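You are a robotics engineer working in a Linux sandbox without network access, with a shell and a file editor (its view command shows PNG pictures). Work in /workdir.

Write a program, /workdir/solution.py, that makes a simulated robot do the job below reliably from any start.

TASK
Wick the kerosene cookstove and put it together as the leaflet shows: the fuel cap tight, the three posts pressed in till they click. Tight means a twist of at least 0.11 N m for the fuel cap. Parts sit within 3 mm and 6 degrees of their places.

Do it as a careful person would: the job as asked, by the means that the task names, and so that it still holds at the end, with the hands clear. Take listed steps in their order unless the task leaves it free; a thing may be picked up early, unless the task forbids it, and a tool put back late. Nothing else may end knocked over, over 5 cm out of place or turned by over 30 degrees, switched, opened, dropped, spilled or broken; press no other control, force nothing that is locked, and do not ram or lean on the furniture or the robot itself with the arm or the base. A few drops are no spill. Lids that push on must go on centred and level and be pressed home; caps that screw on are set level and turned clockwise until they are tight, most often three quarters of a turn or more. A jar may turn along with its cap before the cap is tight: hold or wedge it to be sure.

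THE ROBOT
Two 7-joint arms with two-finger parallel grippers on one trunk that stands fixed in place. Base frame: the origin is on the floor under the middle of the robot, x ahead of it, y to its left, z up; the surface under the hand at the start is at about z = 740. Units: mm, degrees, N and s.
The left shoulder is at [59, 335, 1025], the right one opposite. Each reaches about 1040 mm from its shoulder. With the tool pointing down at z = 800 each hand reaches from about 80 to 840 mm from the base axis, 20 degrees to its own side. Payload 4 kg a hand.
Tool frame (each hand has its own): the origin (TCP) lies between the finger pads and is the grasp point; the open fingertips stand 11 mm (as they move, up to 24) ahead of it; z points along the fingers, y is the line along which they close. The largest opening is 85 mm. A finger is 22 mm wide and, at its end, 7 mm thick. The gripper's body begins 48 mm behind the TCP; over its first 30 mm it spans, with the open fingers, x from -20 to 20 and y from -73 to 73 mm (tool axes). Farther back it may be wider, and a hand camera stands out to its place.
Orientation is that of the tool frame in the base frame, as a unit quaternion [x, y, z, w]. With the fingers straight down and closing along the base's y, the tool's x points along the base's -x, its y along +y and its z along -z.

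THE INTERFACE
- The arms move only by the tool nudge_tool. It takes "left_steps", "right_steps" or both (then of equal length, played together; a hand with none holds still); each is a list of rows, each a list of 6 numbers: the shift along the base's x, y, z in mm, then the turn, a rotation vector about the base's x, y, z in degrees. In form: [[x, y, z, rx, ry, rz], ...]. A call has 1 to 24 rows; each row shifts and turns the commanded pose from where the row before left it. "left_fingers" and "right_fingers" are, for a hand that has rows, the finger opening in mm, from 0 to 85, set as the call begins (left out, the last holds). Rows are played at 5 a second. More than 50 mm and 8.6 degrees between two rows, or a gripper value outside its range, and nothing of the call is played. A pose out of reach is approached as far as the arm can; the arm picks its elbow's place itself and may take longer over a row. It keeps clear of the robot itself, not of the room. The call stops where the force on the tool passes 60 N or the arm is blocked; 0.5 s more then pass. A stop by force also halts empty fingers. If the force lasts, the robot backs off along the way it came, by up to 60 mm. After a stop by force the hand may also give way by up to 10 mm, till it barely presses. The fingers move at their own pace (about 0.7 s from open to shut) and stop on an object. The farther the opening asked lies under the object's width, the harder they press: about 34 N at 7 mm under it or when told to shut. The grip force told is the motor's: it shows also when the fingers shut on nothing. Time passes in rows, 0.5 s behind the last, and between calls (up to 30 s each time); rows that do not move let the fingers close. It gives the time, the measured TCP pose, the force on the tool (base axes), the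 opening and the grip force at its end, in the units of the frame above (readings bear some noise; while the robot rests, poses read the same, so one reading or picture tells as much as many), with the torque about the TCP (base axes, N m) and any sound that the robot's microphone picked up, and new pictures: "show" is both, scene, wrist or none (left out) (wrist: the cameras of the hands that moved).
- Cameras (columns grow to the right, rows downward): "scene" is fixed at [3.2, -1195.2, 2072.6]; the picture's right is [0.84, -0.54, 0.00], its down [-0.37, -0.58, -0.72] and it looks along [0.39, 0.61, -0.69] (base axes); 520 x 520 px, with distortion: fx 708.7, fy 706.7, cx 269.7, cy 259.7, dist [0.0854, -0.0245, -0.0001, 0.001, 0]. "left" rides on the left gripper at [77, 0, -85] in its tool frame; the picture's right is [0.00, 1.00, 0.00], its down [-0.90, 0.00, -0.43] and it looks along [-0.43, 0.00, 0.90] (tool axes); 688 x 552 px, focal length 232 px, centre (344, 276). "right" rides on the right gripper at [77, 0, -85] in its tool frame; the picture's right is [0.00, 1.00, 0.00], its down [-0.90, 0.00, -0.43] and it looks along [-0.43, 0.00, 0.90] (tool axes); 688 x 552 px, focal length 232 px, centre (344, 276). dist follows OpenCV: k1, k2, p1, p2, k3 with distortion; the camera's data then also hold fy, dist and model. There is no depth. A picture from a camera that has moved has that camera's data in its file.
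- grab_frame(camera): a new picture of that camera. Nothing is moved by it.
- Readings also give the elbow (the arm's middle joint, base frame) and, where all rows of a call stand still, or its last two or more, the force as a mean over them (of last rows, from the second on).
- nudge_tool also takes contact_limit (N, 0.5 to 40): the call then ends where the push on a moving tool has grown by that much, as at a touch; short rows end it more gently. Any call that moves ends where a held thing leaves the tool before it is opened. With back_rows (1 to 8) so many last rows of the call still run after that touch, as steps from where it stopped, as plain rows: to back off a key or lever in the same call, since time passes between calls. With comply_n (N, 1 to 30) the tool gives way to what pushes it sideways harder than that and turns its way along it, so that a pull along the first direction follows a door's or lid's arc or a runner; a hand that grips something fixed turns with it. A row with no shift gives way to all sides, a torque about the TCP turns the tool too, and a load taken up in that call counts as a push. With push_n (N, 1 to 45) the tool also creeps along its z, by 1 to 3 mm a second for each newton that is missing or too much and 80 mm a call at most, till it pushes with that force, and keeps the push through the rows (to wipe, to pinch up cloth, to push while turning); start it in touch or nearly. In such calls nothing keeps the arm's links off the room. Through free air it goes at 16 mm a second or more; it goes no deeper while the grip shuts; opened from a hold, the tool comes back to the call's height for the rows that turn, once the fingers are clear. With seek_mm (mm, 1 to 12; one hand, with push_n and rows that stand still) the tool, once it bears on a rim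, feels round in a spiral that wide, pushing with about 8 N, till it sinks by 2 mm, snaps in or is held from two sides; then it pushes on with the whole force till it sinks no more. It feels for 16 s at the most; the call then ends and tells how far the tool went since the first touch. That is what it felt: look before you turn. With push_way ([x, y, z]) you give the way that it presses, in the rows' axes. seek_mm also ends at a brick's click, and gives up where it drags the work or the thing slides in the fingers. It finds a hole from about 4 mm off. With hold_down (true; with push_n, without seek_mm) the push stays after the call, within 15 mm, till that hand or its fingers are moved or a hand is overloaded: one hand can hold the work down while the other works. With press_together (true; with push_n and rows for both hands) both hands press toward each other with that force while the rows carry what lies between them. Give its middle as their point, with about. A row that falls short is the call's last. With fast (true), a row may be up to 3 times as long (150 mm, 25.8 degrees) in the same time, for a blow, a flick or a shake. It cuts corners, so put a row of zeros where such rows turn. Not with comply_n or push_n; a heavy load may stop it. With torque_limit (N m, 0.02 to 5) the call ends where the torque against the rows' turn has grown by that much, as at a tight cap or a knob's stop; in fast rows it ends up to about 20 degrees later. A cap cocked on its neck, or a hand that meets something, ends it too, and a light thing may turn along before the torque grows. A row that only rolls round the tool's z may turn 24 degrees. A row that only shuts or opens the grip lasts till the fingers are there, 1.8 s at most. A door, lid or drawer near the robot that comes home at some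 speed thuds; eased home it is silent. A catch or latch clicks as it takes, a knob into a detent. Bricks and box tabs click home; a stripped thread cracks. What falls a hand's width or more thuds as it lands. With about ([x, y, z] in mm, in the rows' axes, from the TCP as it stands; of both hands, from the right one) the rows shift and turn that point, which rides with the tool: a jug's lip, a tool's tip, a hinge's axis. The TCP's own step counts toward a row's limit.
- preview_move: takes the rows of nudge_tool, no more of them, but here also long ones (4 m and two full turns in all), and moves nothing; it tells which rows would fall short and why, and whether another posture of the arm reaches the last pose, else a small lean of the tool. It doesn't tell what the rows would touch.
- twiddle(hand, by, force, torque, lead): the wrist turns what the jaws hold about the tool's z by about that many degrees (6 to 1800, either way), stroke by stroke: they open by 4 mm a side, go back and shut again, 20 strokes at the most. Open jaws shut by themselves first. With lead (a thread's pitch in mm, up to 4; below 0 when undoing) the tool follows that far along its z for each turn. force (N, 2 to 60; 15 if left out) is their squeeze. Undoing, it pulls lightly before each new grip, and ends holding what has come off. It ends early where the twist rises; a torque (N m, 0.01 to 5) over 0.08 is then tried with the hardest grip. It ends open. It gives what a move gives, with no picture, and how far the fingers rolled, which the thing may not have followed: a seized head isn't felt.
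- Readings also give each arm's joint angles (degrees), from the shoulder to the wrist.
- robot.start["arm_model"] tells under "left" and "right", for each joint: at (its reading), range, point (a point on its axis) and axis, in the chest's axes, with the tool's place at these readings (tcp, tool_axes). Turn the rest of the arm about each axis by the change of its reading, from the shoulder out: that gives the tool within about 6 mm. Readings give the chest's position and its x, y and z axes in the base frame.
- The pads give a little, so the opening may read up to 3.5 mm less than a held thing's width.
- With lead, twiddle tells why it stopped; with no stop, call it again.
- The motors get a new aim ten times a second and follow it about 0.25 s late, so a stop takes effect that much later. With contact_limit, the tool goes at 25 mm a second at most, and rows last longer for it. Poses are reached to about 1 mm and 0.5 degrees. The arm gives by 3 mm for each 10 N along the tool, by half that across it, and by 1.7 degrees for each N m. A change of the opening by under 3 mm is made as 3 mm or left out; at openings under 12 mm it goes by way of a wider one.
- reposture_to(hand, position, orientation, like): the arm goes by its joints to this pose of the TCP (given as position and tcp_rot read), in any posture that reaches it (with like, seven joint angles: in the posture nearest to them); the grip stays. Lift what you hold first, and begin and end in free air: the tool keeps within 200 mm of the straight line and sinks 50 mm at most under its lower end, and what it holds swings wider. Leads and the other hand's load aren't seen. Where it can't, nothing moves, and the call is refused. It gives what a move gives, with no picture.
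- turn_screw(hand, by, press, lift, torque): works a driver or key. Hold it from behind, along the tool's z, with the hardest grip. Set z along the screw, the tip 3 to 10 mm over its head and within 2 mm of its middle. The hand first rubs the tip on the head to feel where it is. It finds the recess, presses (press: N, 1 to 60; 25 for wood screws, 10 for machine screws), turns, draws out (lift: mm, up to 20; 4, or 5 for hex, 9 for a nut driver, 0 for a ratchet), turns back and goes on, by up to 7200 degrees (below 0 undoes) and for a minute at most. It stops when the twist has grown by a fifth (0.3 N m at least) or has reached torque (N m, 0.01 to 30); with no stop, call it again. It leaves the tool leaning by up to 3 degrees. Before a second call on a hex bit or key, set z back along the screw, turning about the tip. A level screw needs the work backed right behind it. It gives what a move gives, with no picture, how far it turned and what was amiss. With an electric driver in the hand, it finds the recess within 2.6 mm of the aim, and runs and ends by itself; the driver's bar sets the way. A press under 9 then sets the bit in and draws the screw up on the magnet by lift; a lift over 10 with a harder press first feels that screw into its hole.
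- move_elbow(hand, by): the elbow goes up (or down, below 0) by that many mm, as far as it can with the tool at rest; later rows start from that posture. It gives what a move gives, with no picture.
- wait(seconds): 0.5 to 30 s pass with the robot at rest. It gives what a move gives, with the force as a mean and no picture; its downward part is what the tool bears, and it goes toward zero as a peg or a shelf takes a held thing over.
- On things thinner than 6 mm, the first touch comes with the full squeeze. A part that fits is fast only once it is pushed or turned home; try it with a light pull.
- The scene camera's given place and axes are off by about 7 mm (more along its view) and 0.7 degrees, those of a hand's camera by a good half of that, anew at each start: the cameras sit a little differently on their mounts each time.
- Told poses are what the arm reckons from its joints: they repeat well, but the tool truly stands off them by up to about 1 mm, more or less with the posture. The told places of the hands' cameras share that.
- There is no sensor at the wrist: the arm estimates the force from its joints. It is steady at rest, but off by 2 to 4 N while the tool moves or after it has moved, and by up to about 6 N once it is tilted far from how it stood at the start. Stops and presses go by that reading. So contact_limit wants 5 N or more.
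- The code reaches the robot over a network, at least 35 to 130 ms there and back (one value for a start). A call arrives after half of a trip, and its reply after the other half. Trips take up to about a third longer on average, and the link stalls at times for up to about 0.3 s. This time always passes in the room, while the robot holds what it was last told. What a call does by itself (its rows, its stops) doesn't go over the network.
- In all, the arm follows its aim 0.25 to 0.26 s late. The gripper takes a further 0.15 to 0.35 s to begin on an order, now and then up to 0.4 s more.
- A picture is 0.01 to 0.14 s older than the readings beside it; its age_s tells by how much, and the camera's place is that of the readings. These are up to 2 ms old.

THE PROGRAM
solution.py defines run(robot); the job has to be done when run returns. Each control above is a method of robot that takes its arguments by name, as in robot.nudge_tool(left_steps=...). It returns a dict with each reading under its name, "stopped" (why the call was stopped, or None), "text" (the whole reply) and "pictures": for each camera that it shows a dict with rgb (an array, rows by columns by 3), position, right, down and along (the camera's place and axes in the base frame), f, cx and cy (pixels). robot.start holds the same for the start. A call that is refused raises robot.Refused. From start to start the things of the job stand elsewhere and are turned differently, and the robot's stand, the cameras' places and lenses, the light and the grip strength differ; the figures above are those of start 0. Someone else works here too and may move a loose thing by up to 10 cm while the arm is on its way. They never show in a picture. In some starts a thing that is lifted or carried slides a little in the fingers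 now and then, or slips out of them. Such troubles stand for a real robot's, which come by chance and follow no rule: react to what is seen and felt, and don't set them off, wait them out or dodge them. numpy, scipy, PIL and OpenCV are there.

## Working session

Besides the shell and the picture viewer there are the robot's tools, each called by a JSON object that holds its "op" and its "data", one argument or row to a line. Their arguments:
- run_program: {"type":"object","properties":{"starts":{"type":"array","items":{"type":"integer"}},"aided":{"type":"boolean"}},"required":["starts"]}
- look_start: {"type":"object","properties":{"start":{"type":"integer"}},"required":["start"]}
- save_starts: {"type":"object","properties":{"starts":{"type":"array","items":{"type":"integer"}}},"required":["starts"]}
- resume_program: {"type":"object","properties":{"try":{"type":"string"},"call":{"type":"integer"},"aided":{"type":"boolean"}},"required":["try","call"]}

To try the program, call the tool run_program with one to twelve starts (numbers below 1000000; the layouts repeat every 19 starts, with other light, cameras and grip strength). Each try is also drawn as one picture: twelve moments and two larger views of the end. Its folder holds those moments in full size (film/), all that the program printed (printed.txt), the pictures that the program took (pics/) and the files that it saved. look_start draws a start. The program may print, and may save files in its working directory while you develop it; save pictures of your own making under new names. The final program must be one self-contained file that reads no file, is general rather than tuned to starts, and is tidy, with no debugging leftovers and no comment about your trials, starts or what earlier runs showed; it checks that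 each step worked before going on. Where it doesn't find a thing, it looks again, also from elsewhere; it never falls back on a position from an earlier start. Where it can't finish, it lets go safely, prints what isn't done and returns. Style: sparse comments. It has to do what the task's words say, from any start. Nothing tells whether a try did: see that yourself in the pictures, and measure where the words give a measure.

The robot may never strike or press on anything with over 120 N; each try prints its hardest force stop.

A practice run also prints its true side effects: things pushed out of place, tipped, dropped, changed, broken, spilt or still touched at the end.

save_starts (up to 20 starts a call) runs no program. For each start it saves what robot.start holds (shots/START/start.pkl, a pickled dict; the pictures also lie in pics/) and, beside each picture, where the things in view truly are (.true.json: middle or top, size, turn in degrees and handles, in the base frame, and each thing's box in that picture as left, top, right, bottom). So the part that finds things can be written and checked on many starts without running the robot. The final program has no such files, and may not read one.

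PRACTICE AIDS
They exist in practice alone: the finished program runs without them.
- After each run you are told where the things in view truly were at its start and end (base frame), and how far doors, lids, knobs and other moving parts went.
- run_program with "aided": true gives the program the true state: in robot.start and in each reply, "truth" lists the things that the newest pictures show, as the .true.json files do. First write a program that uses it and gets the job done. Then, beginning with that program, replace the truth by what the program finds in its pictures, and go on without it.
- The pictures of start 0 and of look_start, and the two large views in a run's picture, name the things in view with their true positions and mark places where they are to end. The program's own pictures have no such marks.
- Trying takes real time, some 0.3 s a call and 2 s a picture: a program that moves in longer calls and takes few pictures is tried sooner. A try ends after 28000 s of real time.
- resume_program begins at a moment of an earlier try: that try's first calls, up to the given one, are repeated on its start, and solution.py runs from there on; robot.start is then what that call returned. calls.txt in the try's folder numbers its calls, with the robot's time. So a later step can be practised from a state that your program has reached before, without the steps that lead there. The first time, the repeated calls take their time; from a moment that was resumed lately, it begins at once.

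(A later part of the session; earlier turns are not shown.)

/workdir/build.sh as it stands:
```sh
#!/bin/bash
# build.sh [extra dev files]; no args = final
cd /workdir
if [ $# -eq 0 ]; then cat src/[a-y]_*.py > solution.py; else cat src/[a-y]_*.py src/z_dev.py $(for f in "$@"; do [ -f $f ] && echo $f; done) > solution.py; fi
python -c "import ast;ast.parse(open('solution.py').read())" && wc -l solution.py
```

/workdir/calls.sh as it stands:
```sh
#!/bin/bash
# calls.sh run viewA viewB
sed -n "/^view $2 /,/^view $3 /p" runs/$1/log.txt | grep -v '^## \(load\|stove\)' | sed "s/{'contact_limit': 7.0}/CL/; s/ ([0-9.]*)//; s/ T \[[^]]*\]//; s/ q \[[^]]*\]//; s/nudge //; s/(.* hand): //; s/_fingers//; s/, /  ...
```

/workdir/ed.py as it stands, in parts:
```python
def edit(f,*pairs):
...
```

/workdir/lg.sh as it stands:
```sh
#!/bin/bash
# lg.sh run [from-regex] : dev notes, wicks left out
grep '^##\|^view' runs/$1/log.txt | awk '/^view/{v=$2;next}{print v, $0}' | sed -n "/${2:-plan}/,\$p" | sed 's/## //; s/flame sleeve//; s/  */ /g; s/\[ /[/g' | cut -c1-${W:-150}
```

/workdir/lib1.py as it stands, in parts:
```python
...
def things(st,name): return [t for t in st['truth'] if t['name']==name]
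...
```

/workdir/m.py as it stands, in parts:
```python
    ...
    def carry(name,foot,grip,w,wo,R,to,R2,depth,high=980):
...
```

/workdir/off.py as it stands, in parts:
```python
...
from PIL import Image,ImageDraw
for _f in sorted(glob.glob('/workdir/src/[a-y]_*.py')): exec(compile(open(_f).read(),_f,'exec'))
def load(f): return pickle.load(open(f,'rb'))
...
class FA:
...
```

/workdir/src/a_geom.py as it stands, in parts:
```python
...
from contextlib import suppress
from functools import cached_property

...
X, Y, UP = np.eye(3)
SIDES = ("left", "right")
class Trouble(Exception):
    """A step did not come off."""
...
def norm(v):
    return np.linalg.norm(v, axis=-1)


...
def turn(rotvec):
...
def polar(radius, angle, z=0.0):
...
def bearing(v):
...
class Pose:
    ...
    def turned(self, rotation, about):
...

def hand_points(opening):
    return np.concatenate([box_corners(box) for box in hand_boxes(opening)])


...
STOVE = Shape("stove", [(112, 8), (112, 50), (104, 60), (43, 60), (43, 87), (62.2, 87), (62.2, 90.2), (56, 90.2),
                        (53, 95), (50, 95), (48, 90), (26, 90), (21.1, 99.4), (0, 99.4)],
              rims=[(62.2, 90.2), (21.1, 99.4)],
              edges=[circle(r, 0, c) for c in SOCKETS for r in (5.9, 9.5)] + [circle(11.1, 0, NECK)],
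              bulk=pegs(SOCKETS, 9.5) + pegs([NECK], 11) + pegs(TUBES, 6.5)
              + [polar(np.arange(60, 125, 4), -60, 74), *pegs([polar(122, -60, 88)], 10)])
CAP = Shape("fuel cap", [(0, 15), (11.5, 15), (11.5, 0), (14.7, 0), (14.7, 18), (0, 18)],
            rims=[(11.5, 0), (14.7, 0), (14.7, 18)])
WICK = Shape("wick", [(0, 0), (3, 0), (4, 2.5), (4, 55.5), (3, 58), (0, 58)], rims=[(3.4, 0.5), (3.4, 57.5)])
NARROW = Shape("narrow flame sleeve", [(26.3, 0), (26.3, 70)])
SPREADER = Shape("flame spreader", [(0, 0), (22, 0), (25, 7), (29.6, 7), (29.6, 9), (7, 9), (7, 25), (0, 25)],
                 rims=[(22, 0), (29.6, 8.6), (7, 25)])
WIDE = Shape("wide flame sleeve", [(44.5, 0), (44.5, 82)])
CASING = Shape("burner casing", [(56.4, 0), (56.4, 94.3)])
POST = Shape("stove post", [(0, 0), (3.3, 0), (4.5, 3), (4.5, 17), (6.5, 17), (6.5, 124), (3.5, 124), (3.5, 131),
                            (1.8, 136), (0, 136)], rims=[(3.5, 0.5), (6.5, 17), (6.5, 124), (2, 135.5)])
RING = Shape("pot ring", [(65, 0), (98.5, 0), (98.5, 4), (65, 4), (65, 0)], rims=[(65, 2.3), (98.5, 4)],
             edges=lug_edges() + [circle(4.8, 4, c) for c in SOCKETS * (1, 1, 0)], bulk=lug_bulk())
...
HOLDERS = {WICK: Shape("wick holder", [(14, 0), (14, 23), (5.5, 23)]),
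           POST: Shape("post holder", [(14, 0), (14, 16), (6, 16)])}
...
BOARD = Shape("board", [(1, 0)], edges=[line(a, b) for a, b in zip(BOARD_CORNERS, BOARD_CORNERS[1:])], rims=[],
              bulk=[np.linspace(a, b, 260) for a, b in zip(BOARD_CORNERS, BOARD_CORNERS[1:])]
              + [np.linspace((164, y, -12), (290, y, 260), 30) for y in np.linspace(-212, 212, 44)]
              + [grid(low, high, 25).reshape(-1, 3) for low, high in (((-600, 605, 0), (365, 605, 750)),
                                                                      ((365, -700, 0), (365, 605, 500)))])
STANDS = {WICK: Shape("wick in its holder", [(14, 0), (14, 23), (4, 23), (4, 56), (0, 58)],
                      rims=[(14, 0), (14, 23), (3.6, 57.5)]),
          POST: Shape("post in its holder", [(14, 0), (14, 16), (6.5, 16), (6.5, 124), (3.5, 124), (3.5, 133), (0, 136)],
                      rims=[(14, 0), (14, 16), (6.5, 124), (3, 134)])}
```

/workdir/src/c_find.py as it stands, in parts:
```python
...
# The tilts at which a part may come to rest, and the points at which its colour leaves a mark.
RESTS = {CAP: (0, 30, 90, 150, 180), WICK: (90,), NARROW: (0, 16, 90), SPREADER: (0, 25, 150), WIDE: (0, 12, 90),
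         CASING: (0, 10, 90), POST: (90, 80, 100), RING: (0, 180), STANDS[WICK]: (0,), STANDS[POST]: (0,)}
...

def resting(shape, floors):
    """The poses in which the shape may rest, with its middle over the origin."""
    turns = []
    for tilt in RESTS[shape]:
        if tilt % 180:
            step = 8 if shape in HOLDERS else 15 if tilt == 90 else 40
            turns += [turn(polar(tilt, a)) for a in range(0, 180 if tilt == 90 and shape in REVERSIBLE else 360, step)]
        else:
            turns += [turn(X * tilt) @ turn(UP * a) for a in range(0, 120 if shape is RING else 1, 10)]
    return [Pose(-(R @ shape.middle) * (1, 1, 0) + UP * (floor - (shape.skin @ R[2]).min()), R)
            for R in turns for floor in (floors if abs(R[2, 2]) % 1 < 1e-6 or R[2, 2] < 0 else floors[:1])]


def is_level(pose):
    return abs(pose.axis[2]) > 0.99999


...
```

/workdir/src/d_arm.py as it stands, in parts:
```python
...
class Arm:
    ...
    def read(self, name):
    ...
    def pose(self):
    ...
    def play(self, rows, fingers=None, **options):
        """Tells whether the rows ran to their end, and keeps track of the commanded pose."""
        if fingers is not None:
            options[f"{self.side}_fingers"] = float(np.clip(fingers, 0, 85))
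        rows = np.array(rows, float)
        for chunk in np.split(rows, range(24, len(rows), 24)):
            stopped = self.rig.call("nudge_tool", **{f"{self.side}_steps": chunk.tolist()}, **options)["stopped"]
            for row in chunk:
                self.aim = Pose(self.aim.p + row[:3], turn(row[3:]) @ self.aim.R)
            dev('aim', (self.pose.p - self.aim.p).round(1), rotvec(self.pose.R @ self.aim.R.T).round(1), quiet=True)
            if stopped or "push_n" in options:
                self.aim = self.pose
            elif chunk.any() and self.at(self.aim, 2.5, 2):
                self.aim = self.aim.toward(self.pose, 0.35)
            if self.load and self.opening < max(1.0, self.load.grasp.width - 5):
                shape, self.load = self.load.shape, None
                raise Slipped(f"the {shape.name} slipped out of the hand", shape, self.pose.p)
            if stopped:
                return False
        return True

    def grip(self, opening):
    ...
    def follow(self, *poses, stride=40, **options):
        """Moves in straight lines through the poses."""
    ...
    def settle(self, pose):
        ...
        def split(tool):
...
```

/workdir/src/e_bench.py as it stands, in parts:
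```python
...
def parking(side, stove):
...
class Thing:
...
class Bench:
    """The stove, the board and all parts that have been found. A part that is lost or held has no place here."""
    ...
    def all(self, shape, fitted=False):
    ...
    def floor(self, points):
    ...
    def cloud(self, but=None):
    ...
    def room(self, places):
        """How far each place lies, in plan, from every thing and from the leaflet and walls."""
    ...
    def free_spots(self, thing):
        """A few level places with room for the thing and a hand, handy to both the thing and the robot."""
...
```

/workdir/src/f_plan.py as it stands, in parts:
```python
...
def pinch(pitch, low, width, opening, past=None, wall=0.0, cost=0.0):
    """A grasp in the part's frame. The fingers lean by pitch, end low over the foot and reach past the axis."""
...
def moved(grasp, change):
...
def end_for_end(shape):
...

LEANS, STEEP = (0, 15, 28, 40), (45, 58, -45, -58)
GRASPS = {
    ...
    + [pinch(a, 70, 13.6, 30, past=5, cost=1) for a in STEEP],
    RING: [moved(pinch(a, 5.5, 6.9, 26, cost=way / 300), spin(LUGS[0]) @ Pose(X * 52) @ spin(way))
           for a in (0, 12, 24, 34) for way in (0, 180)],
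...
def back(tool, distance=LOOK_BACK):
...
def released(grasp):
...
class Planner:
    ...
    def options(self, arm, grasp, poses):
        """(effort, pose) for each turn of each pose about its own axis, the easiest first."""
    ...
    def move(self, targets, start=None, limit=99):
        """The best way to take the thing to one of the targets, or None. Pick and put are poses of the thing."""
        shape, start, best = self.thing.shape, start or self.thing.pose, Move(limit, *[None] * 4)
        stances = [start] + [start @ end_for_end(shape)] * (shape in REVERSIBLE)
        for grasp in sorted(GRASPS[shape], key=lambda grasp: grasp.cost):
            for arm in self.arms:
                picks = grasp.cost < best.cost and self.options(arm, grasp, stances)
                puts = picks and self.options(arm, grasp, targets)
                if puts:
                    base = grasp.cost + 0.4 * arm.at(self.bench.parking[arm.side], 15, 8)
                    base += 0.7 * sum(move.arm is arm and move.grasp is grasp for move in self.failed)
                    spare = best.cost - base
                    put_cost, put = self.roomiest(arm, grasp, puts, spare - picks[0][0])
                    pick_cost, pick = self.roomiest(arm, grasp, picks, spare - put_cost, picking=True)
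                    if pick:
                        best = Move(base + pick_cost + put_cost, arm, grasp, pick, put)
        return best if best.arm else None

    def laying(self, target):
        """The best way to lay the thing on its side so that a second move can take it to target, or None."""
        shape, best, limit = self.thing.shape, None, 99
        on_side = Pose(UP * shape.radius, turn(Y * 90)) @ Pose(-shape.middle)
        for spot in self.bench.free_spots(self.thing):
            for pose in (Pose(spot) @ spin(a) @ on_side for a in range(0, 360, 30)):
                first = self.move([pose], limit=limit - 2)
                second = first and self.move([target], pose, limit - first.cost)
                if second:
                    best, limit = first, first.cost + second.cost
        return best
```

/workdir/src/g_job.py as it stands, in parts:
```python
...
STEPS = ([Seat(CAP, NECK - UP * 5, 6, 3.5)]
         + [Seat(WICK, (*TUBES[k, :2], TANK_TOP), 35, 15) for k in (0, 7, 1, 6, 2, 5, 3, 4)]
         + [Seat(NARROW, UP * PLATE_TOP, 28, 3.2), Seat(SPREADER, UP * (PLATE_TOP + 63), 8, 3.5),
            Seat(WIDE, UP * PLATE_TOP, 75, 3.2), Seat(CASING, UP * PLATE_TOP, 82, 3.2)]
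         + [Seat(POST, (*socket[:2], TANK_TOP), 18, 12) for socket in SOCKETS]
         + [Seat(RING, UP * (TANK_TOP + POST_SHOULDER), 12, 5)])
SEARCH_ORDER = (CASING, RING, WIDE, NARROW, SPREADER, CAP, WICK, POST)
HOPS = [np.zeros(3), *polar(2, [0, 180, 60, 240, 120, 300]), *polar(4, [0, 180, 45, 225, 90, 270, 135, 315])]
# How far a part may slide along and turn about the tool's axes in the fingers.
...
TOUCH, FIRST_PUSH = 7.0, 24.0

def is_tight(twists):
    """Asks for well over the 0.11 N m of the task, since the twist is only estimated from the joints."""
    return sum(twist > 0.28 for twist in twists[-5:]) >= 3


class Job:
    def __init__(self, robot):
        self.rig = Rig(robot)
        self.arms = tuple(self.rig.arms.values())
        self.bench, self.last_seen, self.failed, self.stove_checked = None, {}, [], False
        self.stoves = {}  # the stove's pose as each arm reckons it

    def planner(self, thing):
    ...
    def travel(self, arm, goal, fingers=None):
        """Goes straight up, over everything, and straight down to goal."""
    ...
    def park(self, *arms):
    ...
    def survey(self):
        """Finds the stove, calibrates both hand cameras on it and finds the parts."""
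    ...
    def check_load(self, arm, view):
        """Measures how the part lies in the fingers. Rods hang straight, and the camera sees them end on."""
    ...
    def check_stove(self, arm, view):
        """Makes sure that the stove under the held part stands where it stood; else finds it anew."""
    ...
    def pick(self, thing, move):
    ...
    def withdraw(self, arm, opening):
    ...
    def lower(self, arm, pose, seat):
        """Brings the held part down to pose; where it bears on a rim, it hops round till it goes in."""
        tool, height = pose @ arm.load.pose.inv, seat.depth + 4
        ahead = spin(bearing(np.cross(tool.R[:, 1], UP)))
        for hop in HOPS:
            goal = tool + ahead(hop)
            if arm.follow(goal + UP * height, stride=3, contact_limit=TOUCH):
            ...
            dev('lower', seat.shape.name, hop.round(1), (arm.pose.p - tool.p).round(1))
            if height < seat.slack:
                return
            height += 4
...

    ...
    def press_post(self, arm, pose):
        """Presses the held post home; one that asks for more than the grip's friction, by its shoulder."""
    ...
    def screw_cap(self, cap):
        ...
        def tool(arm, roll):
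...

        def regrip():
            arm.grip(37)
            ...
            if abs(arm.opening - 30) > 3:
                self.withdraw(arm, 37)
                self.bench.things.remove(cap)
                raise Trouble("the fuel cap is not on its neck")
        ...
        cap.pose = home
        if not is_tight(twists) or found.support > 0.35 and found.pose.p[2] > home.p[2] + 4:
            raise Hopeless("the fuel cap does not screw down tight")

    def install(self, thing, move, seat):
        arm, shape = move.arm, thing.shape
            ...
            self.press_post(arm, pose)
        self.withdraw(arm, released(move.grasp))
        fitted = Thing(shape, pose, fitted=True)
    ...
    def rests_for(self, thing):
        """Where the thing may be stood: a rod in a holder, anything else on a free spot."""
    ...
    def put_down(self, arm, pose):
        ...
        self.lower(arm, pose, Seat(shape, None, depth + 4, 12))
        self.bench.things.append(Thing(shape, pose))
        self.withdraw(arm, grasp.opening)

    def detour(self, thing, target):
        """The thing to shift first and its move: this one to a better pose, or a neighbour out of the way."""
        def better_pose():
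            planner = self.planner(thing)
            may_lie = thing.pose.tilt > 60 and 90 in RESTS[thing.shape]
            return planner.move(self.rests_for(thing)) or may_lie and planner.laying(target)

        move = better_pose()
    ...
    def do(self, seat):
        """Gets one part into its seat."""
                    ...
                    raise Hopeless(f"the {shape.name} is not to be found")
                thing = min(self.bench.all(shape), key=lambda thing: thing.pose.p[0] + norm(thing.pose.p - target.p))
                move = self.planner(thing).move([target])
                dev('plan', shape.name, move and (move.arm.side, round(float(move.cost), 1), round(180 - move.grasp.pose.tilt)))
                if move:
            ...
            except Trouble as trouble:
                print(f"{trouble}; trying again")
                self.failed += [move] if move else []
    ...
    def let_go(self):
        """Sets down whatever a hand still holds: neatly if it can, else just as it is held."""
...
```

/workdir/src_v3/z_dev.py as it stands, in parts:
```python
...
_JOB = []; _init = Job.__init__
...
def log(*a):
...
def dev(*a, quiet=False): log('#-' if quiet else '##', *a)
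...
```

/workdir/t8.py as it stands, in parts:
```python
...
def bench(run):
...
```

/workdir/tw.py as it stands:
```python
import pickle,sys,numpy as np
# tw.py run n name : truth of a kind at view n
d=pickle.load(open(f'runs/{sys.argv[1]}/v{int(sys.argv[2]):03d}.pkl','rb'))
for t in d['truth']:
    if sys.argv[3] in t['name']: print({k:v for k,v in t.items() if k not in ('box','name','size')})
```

View /workdir/v/a.png

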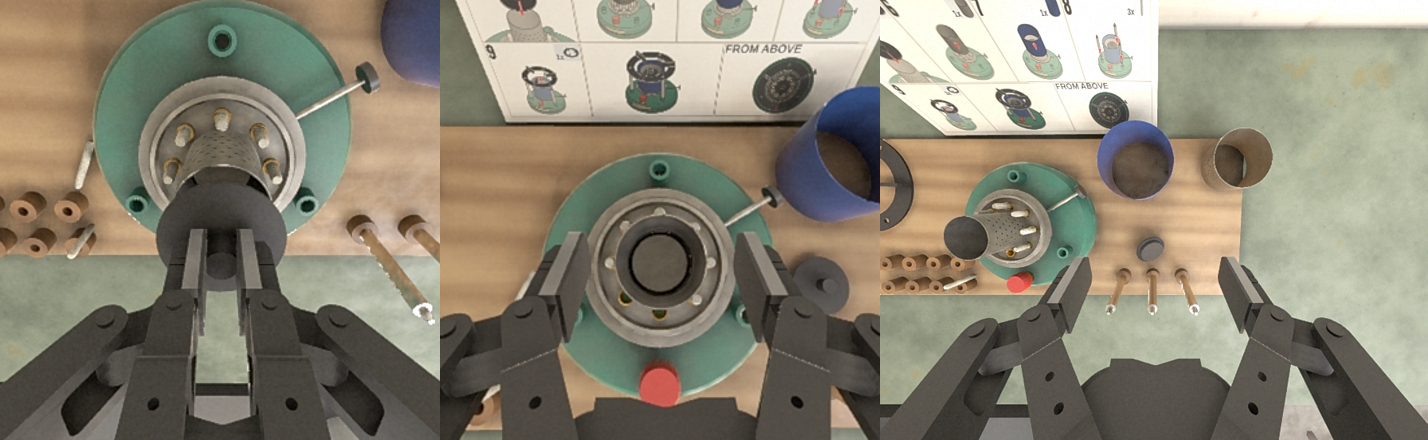

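```bash
cd /workdir && for d in runs/01[3-9]*; do echo "$d: $(grep -v 'DROP\|out of reach' $d/printed.txt | sed 's/; trying again//' | tr '\n' '|' | cut -c1-250)"; done; grep -h 'seated.*/1[5-8][0-9]' runs/*/log.txt | head; W=150 ./calls.sh 019_start70 338 339 | grep -v '^#-' | tail -22
```

```text
runs/013_start9: 29.7 44.81643804401043 [([535.0, -10.0, 834.0], 80.0, 0)]|0 44.0 29.7 0.35 -0.9 80.0  | 1 42.7 29.7 0.49 -0.2 80.0  | 2 41.7 29.7 0.57 -0.3 80.0  | 3 39.9 29.9 0.59 -1.1 80.0  | 4 38.3 30.4 0.48 -1.0 80.0  | 5 37.0 30.4 0.43 -1.0 80.0  | 6 35.3 30.4 
runs/014_start28: the fingers missed the narrow flame sleeve|the stove post is not where it was|the stove post is not where it was|the stove post is not where it was|the stove post is not where it was|the stove post is not where it was|the stove post is not where it w
runs/014_start5: the burner casing slipped out of the hand|
runs/015_start20: 
runs/015_start22: Stopped: the fuel cap is not in its place. Not done: fuel cap, wick, wick, wick, wick, wick, wick, wick, wick, narrow flame sleeve, flame spreader, wide flame sleeve, burner casing, stove post, stove post, stove post, pot ring.|
runs/015_start31: the burner casing does not go in|the post does not click|the fingers missed the stove post|the fingers missed the stove post|the fingers missed the stove post|the fingers missed the stove post|the fingers missed the stove post|the fingers missed the 
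runs/015_start32: 
runs/015_start34: 
runs/015_start37: 
runs/016_start21: Stopped: a post does not click. Not done: stove post, stove post, pot ring.|
runs/016_start22: the stove did not show at its place|Stopped: a post does not click. Not done: stove post, stove post, stove post, pot ring.|
runs/016_start25: the fingers missed the flame spreader|Stopped: a post does not click. Not done: stove post, stove post, stove post, pot ring.|
runs/016_start31: Stopped: a post does not click. Not done: stove post, stove post, stove post, pot ring.|
runs/016_start42: the wick is not where it was|Stopped: a post does not click. Not done: stove post, stove post, pot ring.|
runs/016_start45: Stopped: a post does not click. Not done: stove post, stove post, stove post, pot ring.|
runs/017_start46: 
runs/017_start48: 
runs/017_start49: 
runs/017_start52: the flame spreader slipped out of the hand|the stove post slipped out of the hand|the stove post slipped out of the hand|
runs/018_start46: 0 True [0.1 0.1 0. ] [-3.3  0.7 18.8] None|1 True [ 0.1  0.1 -0.1] [-4.6  1.2 22. ] None|2 True [ 0.1  0.  -0.2] [-5.2  2.2 25.8] None|3 True [ 0.7 -0.3 -0.3] [-5.8  3.2 28.5] None|4 True [ 0.7 -0.3 -0.7] [-5.3  2.7 31.3] None|5 True [  0.9  -0.7 -12
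runs/019_start60: HOPELESS the wick is not to be found|the pot ring is not where it was|
runs/019_start64: the wick is not where it was|the wick is not where it was|HOPELESS the wick is not to be found|HOPELESS the wick is not to be found|the narrow flame sleeve is not where it was|the flame spreader slipped out of the hand|
runs/019_start70: HOPELESS the wick is not to be found|HOPELESS the wick is not to be found|the flame spreader does not go in|HOPELESS the flame spreader is not to be found|the burner casing slipped out of the hand|
1180 r 1  t 1945.0 [624.2 -114.3 953.5] F [-0.8 1.8 -1.5] o 13.2 ['stops so far: 1']
1181 r 3 CL t 1946.1 [623.8 -106.4 951.8] F [-1.5 1.0 -0.8] o 13.2 ['stops so far: 1']
1182 r 1  t 1946.8 [623.7 -106.7 951.7] F [-1.5 1.0 -1.0] o 13.2 ['stops so far: 1']
1183 r 1  t 1947.6 [624.4 -105.7 951.8] F [-1.0 1.0 -0.8] o 13.2 ['stops so far: 1']
1184 r 8 CL t 1949.2 [624.5 -107.2 948.1] F [-2.4 -1.7 1.9] o 13.2 ['stops so far: 1' "stopped in row 5 the force on the tool changed by as much as wa
## lower flame spreader [-0. -4.  0.] [0.3 2.5 8.2]
1185 r 1  t 1949.9 [623.8 -105.2 953.2] F [-0.9 -0.5 -2.4] o 13.2 ['stops so far: 1']
1186 r 3 CL t 1951.1 [627.1 -111.8 951.9] F [-1.3 -0.6 -0.9] o 13.2 ['stops so far: 1']
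1187 r 1  t 1951.8 [627.1 -111.7 951.7] F [-1.4 -0.6 -0.8] o 13.2 ['stops so far: 1']
1188 r 1  t 1952.6 [627.0 -111.7 951.5] F [-1.4 -0.4 -1.0] o 13.2 ['stops so far: 1']
1189 r 8 CL t 1954.2 [626.9 -111.0 948.0] F [-1.9 1.8 2.0] o 13.2 ['stops so far: 1' "stopped in row 6 the force on the tool changed by as much as was
## lower flame spreader [-2.8  2.8  0. ] [ 2.7 -1.3  8.1]
1190 r 1  t 1955.0 [627.0 -112.6 952.5] F [-1.1 1.7 -0.4] o 13.2 ['stops so far: 1']
1191 r 3 CL t 1956.1 [621.6 -107.1 952.4] F [-1.5 -0.3 -0.1] o 13.2 ['stops so far: 1']
1192 r 8 CL t 1957.9 [622.6 -108.1 948.1] F [0.4 -1.0 0.1] o 13.2 ['stops so far: 1' "stopped in row 6 the force on the tool changed by as much as was
## lower flame spreader [ 2.8 -2.8  0. ] [-1.6  1.6  8.2]
1193 r 1  t 1958.6 [620.8 -107.0 952.6] F [-0.2 -0.3 -0.6] o 13.2 ['stops so far: 1']
1194 r 2  t 1959.6 [620.3 -106.7 972.2] F [-1.7 0.5 -0.7] o 13.2 ['stops so far: 1']
1195 r 10  t 1961.3 [590.0 -304.0 972.8] F [-0.1 2.0 1.4] o 0.0 ['heard: thud' 'stops so far: 1' 'stopped in row 6 the held thing left the tool; the c
1196 r 5 {'right': 85.0} t 1962.9 [619.9 -226.2 1020.0] F [-2.8 0.7 -0.2] o 84.8 ['stops so far: 1']
1197 r 1 {'right': 85.0} t 1963.6 [620.2 -226.8 1020.2] F [-0.6 1.2 0.5] o 84.8 ['stops so far: 1']
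view 339 right
```

```bash
cd /workdir && python - <<'E'
import re,glob,numpy as np
for f in sorted(glob.glob('/workdir/runs/01[3-9]*/log.txt')):
    out=[]
    for l in open(f):
        m=re.match(r'## load (.*) nominal err\[(.*)\] tilt (.*)/(.*)',l)
        if m:
            e=np.array(m[2].split(),float)
            if np.linalg.norm(e)>2.8 or abs(float(m[3])-float(m[4]))>3.5 and float(m[4])<170: out.append(f'{m[1].split()[0] if "flame s" not in m[1][:7] else "spr"}{e.tolist()}/{m[4]}')
    print(f[14:25],' '.join(out))
E
for r in 019_start70 019_start64; do grep -B3 -A1 -h 'left the\|slip\|thud' runs/$r/log.txt | grep -v '^#-' | sed "s/{'contact_limit': 7.0}/CL/; s/ ([0-9.]*)//; s/ T \[[^]]*\]//; s/ q \[[^]]*\]//; s/nudge //; s/(.* hand): //; s/_fingers//; s/, / /g" | grep 'left the\|slip\|thud'| cut -c1-220; done
```

```text
013_start9/ 
1195 r 10  t 1961.3 [590.0 -304.0 972.8] F [-0.1 2.0 1.4] o 0.0 ['heard: thud' 'stops so far: 1' 'stopped in row 6 the held thing left the tool; the commanded pose is now the measured one']
1324 r 6  t 2121.1 [686.3 -352.1 975.9] F [-0.9 0.7 0.1] o 0.0 ['stops so far: 1' 'stopped in row 4 the held thing left the tool; the commanded pose is now the measured one']
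1185 r 6  t 1955.2 [487.5 -371.0 940.6] F [0.9 0.0 -1.9] o 0.0 ['stopped in row 6 the held thing left the tool; the commanded pose is now the measured one']Traceback (most recent call last):
  File "<stdin>", line 7, in <module>
ValueError: could not convert string to float: '-1.9]'
```

```bash
cd /workdir && for r in 60 64 70; do ./lg.sh 019_start$r 'DROP stove post' | grep -v '^[0-9]* stove' | head -24; echo; done; for d in runs/01[6-9]*; do echo $d $(stat -c %y $d/v001.png | cut -c12-19) $(stat -c %y $d/log.txt | cut -c12-19) $(wc -l < $d/calls.txt); done; nproc
```

```text
222 DROP stove post
226 plan stove post ('right', 1.2, 28)
227 again post in its holder 0.48 [-0.7 -0.5 0. ] err[0.2 -0.2 0. ] tilt 0.0/0
228 load stove post nominal err[0.3 -0.1 0.3] tilt 0.3/1
228 lower stove post [0. 0. 0.] [-0.1 -0.3 1.9]
228 plan stove post ('right', 0.6, 0)
229 again post in its holder 0.54 [1. 0.1 0. ] err[0.7 0.4 0. ] tilt 0.0/0
230 load stove post nominal err[0.5 0.4 -0.2] tilt 0.1/0
230 lower stove post [0. 0. 0.] [-0.6 -0.1 1.9]
230 plan stove post ('right', 0.0, 0)
231 again post in its holder 0.55 [0.8 0. 0. ] err[-192.4 -280.2 -61. ] tilt 0.0/0
232 load stove post nominal err[0.2 -143.2 34.7] tilt 0.2/0
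232 lower stove post [0. 0. 0.] [0.4 -0.1 1.3]
232 plan pot ring ('left', 1.4, 24)
233 again pot ring 0.10 [-0.6 -1.8 0. ] err[-11.8 -31.6 0. ] tilt 0.0/0
237 search pot ring [0.71 0.19 0.19 0.19]
237 plan pot ring ('left', 1.0, 34)
238 again pot ring 0.71 [0.1 0.3 0. ] err[0.5 -0.2 0. ] tilt 0.0/0
238 DROP pot ring
242 search pot ring [0.74 0.21 0.18 0.18]
242 plan pot ring ('left', 1.4, 12)
243 again pot ring 0.69 [-0. -0.7 0. ] err[-0.8 -1.3 0. ] tilt 0.0/0
244 load pot ring nominal err[-0.8 -0.5 -0. ] tilt 0.4/0
244 fit 0.71/188 err[-0.7 -0.9 -0.4] tilt 0.4/0

392 DROP stove post
396 search stove post [0.63 0.63 0.63 0.61]
396 plan stove post ('right', 1.9, 28)
397 again post in its holder 0.37 [-0.9 0.6 0. ] err[-1. 0.5 0. ] tilt 0.0/0
398 load stove post nominal err[-0.9 0.2 -0.6] tilt 0.1/0
398 lower stove post [0. 0. 0.] [0.6 -0.1 1.5]
398 plan stove post ('right', 4.3, 58)
399 again stove post 0.44 [0.6 0.5 2.1] err[0.4 -0.1 2. ] tilt 89.6/90
400 load stove post nominal err[-1.9 1.7 0.7] tilt 0.2/1
400 lower stove post [0. 0. 0.] [0.5 0.3 18.1]
400 lower stove post [2. 0. 0.] [-1.3 1.4 1.9]
400 plan stove post ('right', 0.2, 15)
401 again post in its holder 0.33 [-0.5 -0.8 0. ] err[-193.2 -281. -61. ] tilt 0.0/0
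402 load stove post nominal err[-124.2 -72.2 34.4] tilt 0.1/0
402 lower stove post [0. 0. 0.] [0.8 0.3 2.5]
402 plan pot ring ('left', 1.1, 12)
403 again pot ring 0.64 [0.2 -0.6 0. ] err[-0.3 0.3 0. ] tilt 0.0/0
403 DROP pot ring
407 search pot ring [0.6 0.15 0.15 0.15]
407 plan pot ring ('left', 1.0, 24)
408 again pot ring 0.58 [-0.6 -0.6 0. ] err[-1. 0.5 0. ] tilt 0.0/0
409 load pot ring nominal err[-1.3 0.8 -0.2] tilt 0.4/0
409 fit 0.61/193 err[-0.7 1.2 -0.8] tilt 0.2/0
409 lower pot ring [0. 0. 0.] [-0.2 -0.1 0.2]

383 DROP stove post
387 search stove post [0.6 0.6 0.46 0.39]
387 plan stove post None
387 detour stove post right 4.9 [514.6 -269.4 752. ] ax[0. 0. 1.] yaw-75.0
388 again stove post 0.49 [-0.3 0.3 -0.6] err[-0. 1. 2.7] tilt 92.2/90
389 load stove post nominal err[-0.1 3.5 0.8] tilt 0.1/2
389 lower stove post [0. 0. 0.] [-0. 0.1 18.2]
389 lower stove post [2. 0. 0.] [-0.6 1.7 18. ]
389 lower stove post [-2. 0. 0.] [0.7 -2.2 18.3]
389 lower stove post [1. 1.7 0. ] [-2.2 1.2 18. ]
389 lower stove post [-1. -1.7 0. ] [2.2 -1. 18.1]
389 lower stove post [-1. 1.7 0. ] [-1. -1.1 18.1]
389 lower stove post [1. -1.7 0. ] [1. 1.9 17.9]
389 lower stove post [4. 0. 0.] [-0.6 3.6 0.9]
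389 plan stove post ('right', 1.2, 28)
390 again post in its holder 0.43 [0.6 0.2 0. ] err[1.1 0.8 0. ] tilt 0.0/0
391 load stove post nominal err[0.7 1.3 0.7] tilt 0.3/0
391 lower stove post [0. 0. 0.] [-0.3 -0.3 2.4]
391 plan stove post ('right', 0.6, 0)
392 again post in its holder 0.57 [-0.1 0.4 0. ] err[-0.3 0.5 0. ] tilt 0.0/0
393 load stove post nominal err[-0. 0.7 0.1] tilt 0.3/0
393 lower stove post [0. 0. 0.] [0.4 -0.1 1.7]
393 plan stove post ('right', 0.0, 0)
394 again post in its holder 0.53 [0.1 -0.2 0. ] err[-193.1 -279.9 -61. ] tilt 0.0/0

runs/016_start21 02:48:32 03:05:46 465
runs/016_start22 02:48:23 03:06:50 488
runs/016_start25 02:48:33 03:04:11 458
runs/016_start31 02:48:24 03:02:57 446
runs/016_start42 02:48:23 03:04:18 462
runs/016_start45 02:48:24 03:02:26 408
runs/017_start46 03:10:20 03:24:30 423
runs/017_start48 03:10:19 03:26:52 472
runs/017_start49 03:10:18 03:25:44 453
runs/017_start52 03:10:20 03:25:25 488
runs/018_start46 03:39:23 366
runs/019_start60 03:43:46 04:21:28 985
runs/019_start64 03:43:46 04:30:28 1446
runs/019_start70 03:43:45 04:35:55 1549
2stat: cannot statx 'runs/018_start46/v001.png': No such file or directory
```

```bash
cd /workdir && rm -rf src_v4 && cp -r src src_v4 && cat ed.py && cat > t20.py <<'E'
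from off import *
import sys
ALL={s.name:s for s in [STOVE,CASING,RING,WIDE,NARROW,SPREADER,CAP,WICK,POST,*HOLDERS.values()]}
def job_at(run,shape):
    for f in sorted(glob.glob(run+'/v[0-9]*.pkl')):
        d=load(f)
        if d.get('load') and d['load'][0]==shape.name: break
        prev=d
    J=Job.__new__(Job); B=Bench.__new__(Bench); S=Pose(*prev['stove'])
    B.things=[Thing(ALL[n],Pose(p,R),fitted=ft) for n,p,R,ft in prev['things']]; B.stove=B.things[0]; B.board=Thing(BOARD,Pose(S(X*5))); B.phantoms=[]
    B.parking={s:parking(s,S.p) for s in SIDES}; J.bench=B; J.arms=(FA('left'),FA('right')); J.failed=[]
    return J
R=sorted(glob.glob('runs/01[67]_start*'))
if __name__=='__main__':
  for a in sys.argv[1:]:
    nm,tilt=a.split(':'); sh=globals()[nm]; tilt=float(tilt); rng=np.random.default_rng(1); out=[]; t0=time.time()
    for run in R:
        J=job_at(run,sh); B=J.bench; seat=[s for s in STEPS if s.shape is sh][0]; target=B.stove.pose@Pose(seat.place)
        t=min(B.all(sh),key=lambda t:t.pose.p[0]+norm(t.pose.p-target.p)); home=t.middle
        for k in range(2):
            B.things.remove(t)
            for _ in range(200):
                Rm=turn(polar(tilt,rng.uniform(0,360))); c=home+rng.normal(0,60,3); c[2]=0
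                P=Pose(c-(Rm@sh.middle)*(1,1,0),Rm); pts=P(sh.skin); P=P+UP*(B.floor(pts)-pts[:,2]).max()
                if cKDTree(B.cloud()).query(P(sh.skin))[0].min()>2 and (B.room(P(sh.middle)[None])[0]>8) and norm((P(sh.middle)-B.stove.pose.p)[:2])>115: break
            t=Thing(sh,P); B.things.append(t)
            m=J.planner(t).move([target])
            if m: out.append(f'{m.cost:.0f}')
            else:
                try: th,m=J.detour(t,target); out.append('d' if th is t else 'o')
                except Trouble: out.append(f'X{(t.middle-B.stove.pose.p)[:2].round().astype(int).tolist()}@{bearing(P.axis):.0f}'); B.things.append(t)
    print(a,round(time.time()-t0),'s',' '.join(out),flush=True)
E
(timeout 550 python t20.py CASING:90 WIDE:90 SPREADER:150 > o0.txt &  timeout 550 python t20.py POST:90 NARROW:90 > o1.txt; wait); cat o0.txt o1.txt
```

```text
def edit(f,*pairs):
    f='/workdir/src/'+f; s=open(f).read()
    for a,b in pairs:
        if isinstance(a,tuple):
            i=s.index(a[0]); j=s.index(a[1],i) if a[1] else len(s); s=s[:i]+b+s[j:]
        else:
            assert a in s,(f,a); s=s.replace(a,b)
    open(f,'w').write(s)
CASING:90 56 s X[121, -192]@108 3 X[85, -241]@-42 1 1 2 X[109, -193]@93 2 2 X[75, -180]@11 1 X[115, -293]@-2 X[106, -281]@138 X[97, -236]@-2 1 1 2 X[73, -216]@23 1 X[78, -208]@-167
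WIDE:90 99 s 2 4 o 2 3 2 X[98, -450]@-87 3 2 3 2 2 2 X[213, -361]@86 X[-3, -330]@-36 2 o 3 4 2
SPREADER:150 4 s X[35, -250]@94 X[12, -302]@22 X[-36, -288]@108 X[-63, -319]@29 X[-80, -184]@-180 X[-51, -135]@-32 X[-16, -311]@-170 X[-238, -339]@100 X[-209, -107]@-143 X[-114, -83]@-155 X[-167, -304]@-161 X[-120, -415]@-87 X[-86, -361]@62 X[-220, -383]@-119 X[-128, -89]@-67 X[-141, 2]@24 X[-113, -443]@138 X[-64, -365]@65 X[-78, -424]@33 X[-50, -370]@-175
POST:90 131 s d X[13, -121]@-170 d d X[-99, -258]@-2 X[-70, -199]@-67 X[-22, -164]@86 d X[-99, -128]@112 X[12, -225]@-140 d X[76, -201]@134 X[-53, -179]@54 X[-14, -297]@-19 X[-74, -239]@82 X[-57, -160]@-27 X[-30, -241]@159 X[-139, -207]@-89 X[1, -157]@14 X[-92, -125]@5
NARROW:90 222 s 5 3 4 3 X[-30, -196]@-161 3 o X[-40, -274]@-2 5 6 5 4 3 4 X[-24, -198]@-171 3 X[-37, -295]@160 X[-30, -261]@40 5 4
```

```bash
cd /workdir && python tw.py 019_start70 342 spreader && cat > p3.py <<'E'
from ed import edit
edit('c_find.py',
 ("SPREADER: (0, 25, 150)","SPREADER: (0, 25, 145)"),
 (("    return [Pose(-(R @ shape.middle)","def is_level"),
  '''    return [on_floor(shape, R) + UP * floor
            for R in turns for floor in (floors if abs(R[2, 2]) % 1 < 1e-6 or R[2, 2] < 0 else floors[:1])]


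'''),
 ("def resting(shape, floors):\n    \"\"\"The poses in which the shape may rest, with its middle over the origin.\"\"\"",
  '''def on_floor(shape, R):
    """The pose in which the shape, turned by R, touches z = 0 with its middle over the origin."""
    return Pose(-(R @ shape.middle) * (1, 1, 0) - UP * (shape.skin @ R[2]).min(), R)


def resting(shape, floors):
    """The poses in which the shape may rest."""'''))
edit('f_plan.py',
 (("LEANS, STEEP =","    RING: [moved"),
  '''# Steep grasps stand a lying part up; those across it only turn or shift it.
LEANS, STEEP, ACROSS = (0, 15, 28, 40), (45, 58, -45, -58), (72, 90, 108, -72, -90, -108)
GRASPS = {
    CAP: [pinch(a, low, 30, 46, cost=low / 20) for a in LEANS for low in (3, 7)]
    + [moved(pinch(a, 3, 30, 46, past=12), change) for a in STEEP for change in (Pose(), end_for_end(CAP))]
    + [pinch(a, -2, 30, 46, past=9) for a in (90, -90)],
    WICK: [pinch(a, 41.5, 8, 24) for a in LEANS] + [pinch(a, 34, 8, 24, past=2.6, cost=1) for a in STEEP]
    + [pinch(a, low, 8, 17, past=2.6) for a in ACROSS[:3] for low in (18, 36)],
    NARROW: [pinch(a, low, 55, 74, cost=low / 25) for a in LEANS for low in (42, 54)]
    + [pinch(a, 36, 55, 74, cost=2) for a in STEEP] + [pinch(a, 24, 55, 70, cost=2) for a in ACROSS[:3]],
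    SPREADER: [pinch(a, 11, 14, 32) for a in LEANS + (50, 58, -15, -28)]
    + [pinch(a, abs(a) / 5 - 22, 59, 72, past=5) for a in (105, 118, 130, -105, -118, -130)],
    WIDE: [pinch(a, low, 3.8, 20, wall=wall, cost=(low - 62) / 12)
           for a in (0, 14, 26, 36) for low in (62, 67, 73) for wall in (-45.3, 45.3)]
    + [pinch(a, 69, 3.8, 20, wall=wall, cost=1) for a in STEEP[:2] for wall in (-45.3, 45.3)],
    CASING: [pinch(a, 83, 3.8, 20, wall=wall) for a in (0, 12, 22, 32) + STEEP[:2] for wall in (-57, 57)],
    POST: [pinch(a, 98 + a / 6, 13.6, 30) for a in LEANS]
    + [pinch(a, low, 13.6, 30, past=5, cost=1) for a in STEEP for low in (70, 95)]
    + [pinch(a, low, 13.6, 24, past=4.5, cost=abs(low - 57) / 30) for a in ACROSS for low in (25, 57, 90)],
'''),
 (("        shape, best, limit = self.thing.shape, None, 99","                first = self.move"),
  '''        shape, best, limit = self.thing.shape, None, 99
        for spot in self.bench.free_spots(self.thing):
            for pose in (on_floor(shape, turn(polar(90, a))) + spot for a in range(0, 360, 30)):
'''),
 ('''                    best, limit = first, first.cost + second.cost
        return best
''','''                    best, limit = first, first.cost + second.cost
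        return best

    def tipping(self):
        """The best way to set an overturned spreader on edge, so that it settles on its foot when let go."""
        poses = [on_floor(SPREADER, turn(polar(tilt, a))) for tilt in (50, 62, 73) for a in range(0, 360, 30)]
        return self.move([pose + spot for spot in self.bench.free_spots(self.thing)[:2] for pose in poses])
'''))
edit('g_job.py',
 ("HOPS = [np.zeros(3), *polar(2, [0, 180, 60, 240, 120, 300]), *polar(4, [0, 180, 45, 225, 90, 270, 135, 315])]",
  "NEAR_HOPS = [np.zeros(3), *polar(2, [0, 180, 60, 240, 120, 300])]\nFAR_HOPS = list(polar(4, [0, 180, 45, 225, 90, 270, 135, 315]))"),
 (("def is_tight","class Job"),'''def is_tight(torques, idle, twist=0.28):
    """Asks for well over the 0.11 N m of the task, since torques are only estimated from the joints."""
    return sum(torque - idle > twist for torque in torques[-5:]) >= 3


'''),
 ('''        for hop in HOPS:
''','''        # A part that bears a little high wherever it hops has sunk in the fingers.
        for hop, sunk in [(hop, 0) for hop in NEAR_HOPS] + [(hop, 5) for hop in NEAR_HOPS + FAR_HOPS]:
'''),
 ("if height < seat.slack:","if height < min(seat.slack + sunk, max(seat.depth - 3, seat.slack + 1)):"),
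 (("        def regrip():","        self.withdraw(arm, 37)\n        home"),
  '''        def torque():
            return arm.read("ft_torque")[2]

        def regrip():
            arm.grip(37)
            arm.follow(tool(arm, 40))
            arm.settle(tool(arm, 40))
            idle.append(torque())
            arm.grip(0)
            if abs(arm.opening - 30) > 3:
                self.withdraw(arm, 37)
                self.bench.things.remove(cap)
                raise Trouble("the fuel cap is not on its neck")

        self.travel(arm, back(tool(arm, 0), 30), 42)
        arm.follow(tool(arm, 0), stride=4, contact_limit=TOUCH)
        idle, tight = [], False
        for _ in range(24):
            regrip()
            if arm.play([(0, 0, -0.2, 0, 0, -13.3)] * 6, torque_limit=0.42) and torque() < np.median(idle) + 0.27:
                idle.append(torque())
                continue
            # A stop by torque turns the cap back a little, so the last bit goes in measured steps.
            regrip()
            torques = []
            while len(torques) < 26 and not is_tight(torques, np.median(idle)):
                arm.play([(0, 0, 0, 0, 0, -3), np.zeros(6), np.zeros(6)])
                torques.append(torque())
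            arm.play([np.zeros(6)] * 5, 37)
            tight = is_tight(torques, np.median(idle)) and is_tight(torques, torque(), 0.2)
            dev('twists', len(idle), round(np.median(idle), 2), np.round(torques[-8:], 2), torque(), tight)
            if tight:
                break
'''),
 ("if not is_tight(twists) or found.support > 0.35 and found.pose.p[2] > home.p[2] + 4:","if not tight or found.support > 0.35 and found.pose.p[2] > home.p[2] + 3.3:"),
 (("    def install(","        self.withdraw(arm, released(move.grasp))"),
  '''    def carry(self, arm, pose, seat):
        self.travel(arm, (pose + UP * (seat.depth + 18)) @ arm.load.grasp.pose)
        view = arm.view()
        self.check_load(arm, view)
        self.check_stove(arm, view)
        self.rig.sounds = ""
        self.lower(arm, pose, seat)

    def install(self, thing, move, seat):
        arm, shape = move.arm, thing.shape
        self.pick(thing, move)
        pose = self.stoves[arm] @ self.bench.stove.pose.inv @ move.put
        try:
            self.carry(arm, pose, seat)
        except Slipped:
            # What slips out right over its seat has most likely fallen into it.
            if norm((arm.pose.p - pose(move.grasp.pose.p))[:2]) > 25:
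                raise
            if shape is POST:
                self.bench.things.append(Thing(POST, pose))
                raise
        if shape is POST:
            self.press_post(arm, pose)
'''),
 ('''        self.bench.things.append(Thing(shape, pose))
        self.withdraw(arm, grasp.opening)
''','''        self.last_seen[shape] = pose.p
        if round(pose.tilt) in RESTS.get(STANDS.get(shape), ()) + RESTS[shape]:
            self.bench.things.append(Thing(shape, pose))
        self.withdraw(arm, grasp.opening)
'''),
 ('''            may_lie = thing.pose.tilt > 60 and 90 in RESTS[thing.shape]
            return planner.move(self.rests_for(thing)) or may_lie and planner.laying(target)
''','''            move = planner.move(self.rests_for(thing))
            if move or thing.pose.tilt < 60 or thing.shape is RING:
                return move
            return planner.tipping() if thing.shape is SPREADER else planner.laying(target)
'''))
E
python p3.py && (timeout 570 python t20.py SPREADER:145 CASING:90 WIDE:90  > o0.txt &  timeout 570 python t20.py POST:90 NARROW:90 > o1.txt; wait); cat o0.txt o1.txt
```

```text
{'centre': [575.0, -324.0, 766.0], 'yaw': 164.0, 'tilt': 145, 'foot_top_z': [732.0, 800.0]}
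SPREADER:145 56 s o X[12, -302]@22 d d X[-80, -184]@-180 X[-51, -135]@-32 d d d d d d d d d d d d d d
CASING:90 36 s 4 2 4 1 1 2 2 2 2 X[75, -180]@11 1 4 2 X[97, -236]@-2 1 1 2 2 1 4
WIDE:90 52 s 2 4 4 2 3 2 4 3 2 3 2 2 2 4 X[-3, -330]@-36 2 3 3 3 2
```

```bash
cd /workdir && cat > p3.py <<'E'
from ed import edit
edit('f_plan.py',
 (("        shape, best, limit = self.thing.shape, None, 99","    def tipping"),
  '''        for spot in self.bench.free_spots(self.thing):
            poses = [on_floor(self.thing.shape, turn(polar(90, a))) + spot for a in range(0, 360, 30)]
            seconds = [(self.move([target], pose, 7), pose) for pose in poses]
            for limit in (4, 5, 7):
                first = self.move([pose for second, pose in seconds if second and second.cost < limit])
                if first:
                    return first
        return None

'''),
 ('''                picks = grasp.cost < best.cost and self.options(arm, grasp, stances)
''','''                picks = targets and grasp.cost < best.cost and self.options(arm, grasp, stances)
'''))
E
python p3.py && (timeout 570 python t20.py CAP:180 CAP:90 NARROW:90  > o0.txt &  timeout 570 python t20.py POST:90  > o1.txt; wait); cat o0.txt o1.txt
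```

```text
CAP:180 159 s d d d d d d d o d d o o d d d d d d o d
```

```bash
cd /workdir && cat > t21.py <<'E'
from t20 import *
import cProfile,pstats
J=job_at(R[0],POST); B=J.bench; target=B.stove.pose@Pose(STEPS[13].place); t=B.all(POST)[0]; B.things.remove(t)
t=Thing(POST,on_floor(POST,turn(polar(90,-92)))+B.stove.pose.p+(-70,-259,0)); B.things.append(t)
P=J.planner(t); t0=time.time(); print(P.move([target]),time.time()-t0); t0=time.time(); print(P.move(J.rests_for(t)),time.time()-t0)
for spot in B.free_spots(t):
    t0=time.time(); ms=[P.move([target],on_floor(POST,turn(polar(90,a)))+spot,9) for a in range(0,360,30)]
    print(spot.round(),[m and round(m.cost,1) for m in ms],time.time()-t0); 
    break
cProfile.run('m=P.laying(target)','/tmp/p'); print(m and m.cost); pstats.Stats('/tmp/p').sort_stats('cumtime').print_stats(16)
E
timeout 500 python t21.py | cut -c1-150; cat o0.txt o1.txt
```

```text
None 0.924447774887085
None 0.6743671894073486
[ 529. -430.  740.] [None, None, None, None, None, None, None, None, None, None, None, None] 7.0366294384002686
None
Thu Dec 31 05:23:45 2026    /tmp/p

         46116002 function calls in 42.012 seconds

   Ordered by: cumulative time
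   List reduced from 146 to 16 due to restriction <16>

   ncalls  tottime  percall  cumtime  percall filename:lineno(function)
        1    0.000    0.000   42.017   42.017 {built-in method builtins.exec}
        1    0.000    0.000   42.017   42.017 <string>:1(<module>)
        1    0.000    0.000   42.017   42.017 /workdir/src/f_plan.py:144(laying)
       60    0.048    0.001   42.007    0.700 /workdir/src/f_plan.py:126(move)
     4615    0.177    0.000   28.974    0.006 /workdir/src/f_plan.py:99(options)
   110760    0.189    0.000   19.316    0.000 /workdir/src/f_plan.py:88(effort)
    60079    0.213    0.000   15.743    0.000 /workdir/src/d_arm.py:47(strain)
    60079    0.905    0.000   15.149    0.000 /workdir/src/d_arm.py:27(joint_angles)
     1206    0.028    0.000   12.983    0.011 /workdir/src/f_plan.py:109(roomiest)
     3004    4.629    0.002   12.908    0.004 /workdir/src/f_plan.py:74(crowding)
   204985    0.871    0.000    8.205    0.000 /workdir/src/d_arm.py:40(between)
   412291    0.298    0.000    7.726    0.000 /workdir/src/a_geom.py:34(norm)
     7619    0.122    0.000    5.974    0.001 /workdir/src/a_geom.py:148(hand_points)


CAP:180 159 s d d d d d d d o d d o o d d d d d d o d
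```

```bash
cd /workdir && grep -n 'np.cross' src/*.py | cut -c1-170 && cat > p3.py <<'E'
from ed import edit
import glob
for f in glob.glob('/workdir/src/[a-y]_*.py'):
    s=open(f).read(); open(f,'w').write(s.replace('np.cross(','cross('))
edit('a_geom.py',
 ("from functools import cached_property","from functools import cached_property, lru_cache"),
 ("    return np.linalg.norm(v, axis=-1)\n",'''    return np.sqrt(np.square(v).sum(-1))


def cross(a, b):
    return np.array([a[1] * b[2] - a[2] * b[1], a[2] * b[0] - a[0] * b[2], a[0] * b[1] - a[1] * b[0]])
'''),
 ("def hand_points(opening):","@lru_cache\ndef hand_points(opening):"))
edit('f_plan.py',
 ("def laying(self, target):","def laying(self, targets):"),
 ("take it to target, or None","take it to a target, or None"),
 ("self.move([target], pose, 7)","self.move(targets, pose, 7)"))
edit('g_job.py',
 ('''            move = planner.move(self.rests_for(thing))
            if move or thing.pose.tilt < 60 or thing.shape is RING:
                return move
            return planner.tipping() if thing.shape is SPREADER else planner.laying(target)
''','''            rests = self.rests_for(thing)
            move = planner.move(rests)
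            if move or thing.pose.tilt < 60 or thing.shape is RING:
                return move
            if thing.shape is SPREADER:
                return planner.tipping()
            return planner.laying(rests[:3] if thing.shape is POST else [target])
'''))
E
python p3.py && (timeout 570 python t20.py CAP:90 NARROW:90 WICK:90 > o0.txt &  timeout 570 python t20.py POST:90  > o1.txt; wait); cat o0.txt o1.txt
```

```text
src/a_geom.py:116:    hinge = np.cross(UP, axis)
src/c_find.py:132:    hinge = unit(np.cross(UP, pose.axis))
src/c_find.py:133:    axes = np.c_[hinge, np.cross(pose.axis, hinge), pose.axis]
src/d_arm.py:38:    hinge, knuckle = unit(np.cross(UP, aim)), unit(np.cross(fore, z))
src/d_arm.py:41:        return np.degrees(np.arctan2(np.cross(a, b) @ axis, a @ b))
src/d_arm.py:44:                     -between(hinge, knuckle, fore), between(fore, z, knuckle), -between(np.cross(z, knuckle), x, z)])
src/d_arm.py:163:        hinge, riding = unit(np.cross(tool.p - self.shoulder, UP)), riding_points(self.opening, self.load)
src/g_job.py:238:        ahead = spin(bearing(np.cross(tool.R[:, 1], UP)))
CAP:90 320 s X[-183, -337]@22 2 3 d d 3 d X[97, -373]@-170 d 3 3 d d d d o d X[-181, -212]@-88 X[110, -308]@65 X[81, -353]@33
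NARROW:90 39 s 5 3 4 3 d 3 o d 5 6 5 4 3 4 d 3 d d 5 4
POST:90 272 s d X[13, -121]@-170 d d d X[-70, -199]@-67 d d X[-99, -128]@112 d d d d d d d d X[-139, -207]@-89 X[1, -157]@14 X[-92, -125]@5
```

```bash
cd /workdir && cat > p3.py <<'E'
from ed import edit
edit('g_job.py',
 ('''                thing = min(self.bench.all(shape), key=lambda thing: thing.pose.p[0] + norm(thing.pose.p - target.p))
''','''                thing = min(self.bench.all(shape),
                            key=lambda thing: (thing.pose.tilt > 5, thing.pose.p[0] + norm(thing.pose.p - target.p)))
'''))
E
python p3.py; cat > x_drop.py <<'E'


_DROPS = {NARROW: 1, SPREADER: 2, WIDE: 1, CASING: 1, POST: 2, RING: 1}; _LEFT = [None]; _RNG = []
_pick, _play = Job.pick, Arm.play
def _droppick(self, thing, move):
    _pick(self, thing, move); sh = thing.shape; _LEFT[0] = None
    if not _RNG: _RNG.append(np.random.default_rng(int(abs(move.arm.pose.p.sum()) * 10)))
    if _DROPS.get(sh) and thing.pose.tilt < 40:
        _DROPS[sh] -= 1
        if sh is SPREADER and _DROPS[sh] == 1:
            arm = move.arm; arm.follow(arm.aim + UP * 150); arm.follow(arm.aim.turned(arm.aim.R[:, 0] * 25, arm.aim.p)); _LEFT[0] = 0
        else:
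            _LEFT[0] = int(_RNG[0].integers(2, 16))
def _dropplay(self, rows, fingers=None, **options):
    if self.load and _LEFT[0] is not None:
        if len(rows) > _LEFT[0] or options:
            k = 0 if options else _LEFT[0]; _LEFT[0] = None
            if k: _play(self, rows[:k], fingers)
            dev('DROP', self.load.shape.name, (self.pose(self.load.pose.p) - _JOB[0].bench.stove.pose.p).round())
            _play(self, [np.zeros(6)] * 2, self.load.grasp.width + 10)
            return _play(self, [np.zeros(6)], 0)
        _LEFT[0] -= len(rows)
    return _play(self, rows, fingers, **options)
Job.pick, Arm.play = _droppick, _dropplay
def run(robot):
    job = Job(robot); job.survey()
    job.bench.things = [t for t in job.bench.things]
    for k, seat in enumerate(STEPS):
        if 2 <= k <= 8: continue
        try: job.do(seat)
        except Hopeless as e: print('HOPELESS', e)
    job.let_go(); job.park(*job.arms)
E
./build.sh x_drop.py
```

```text
1666 solution.py
```

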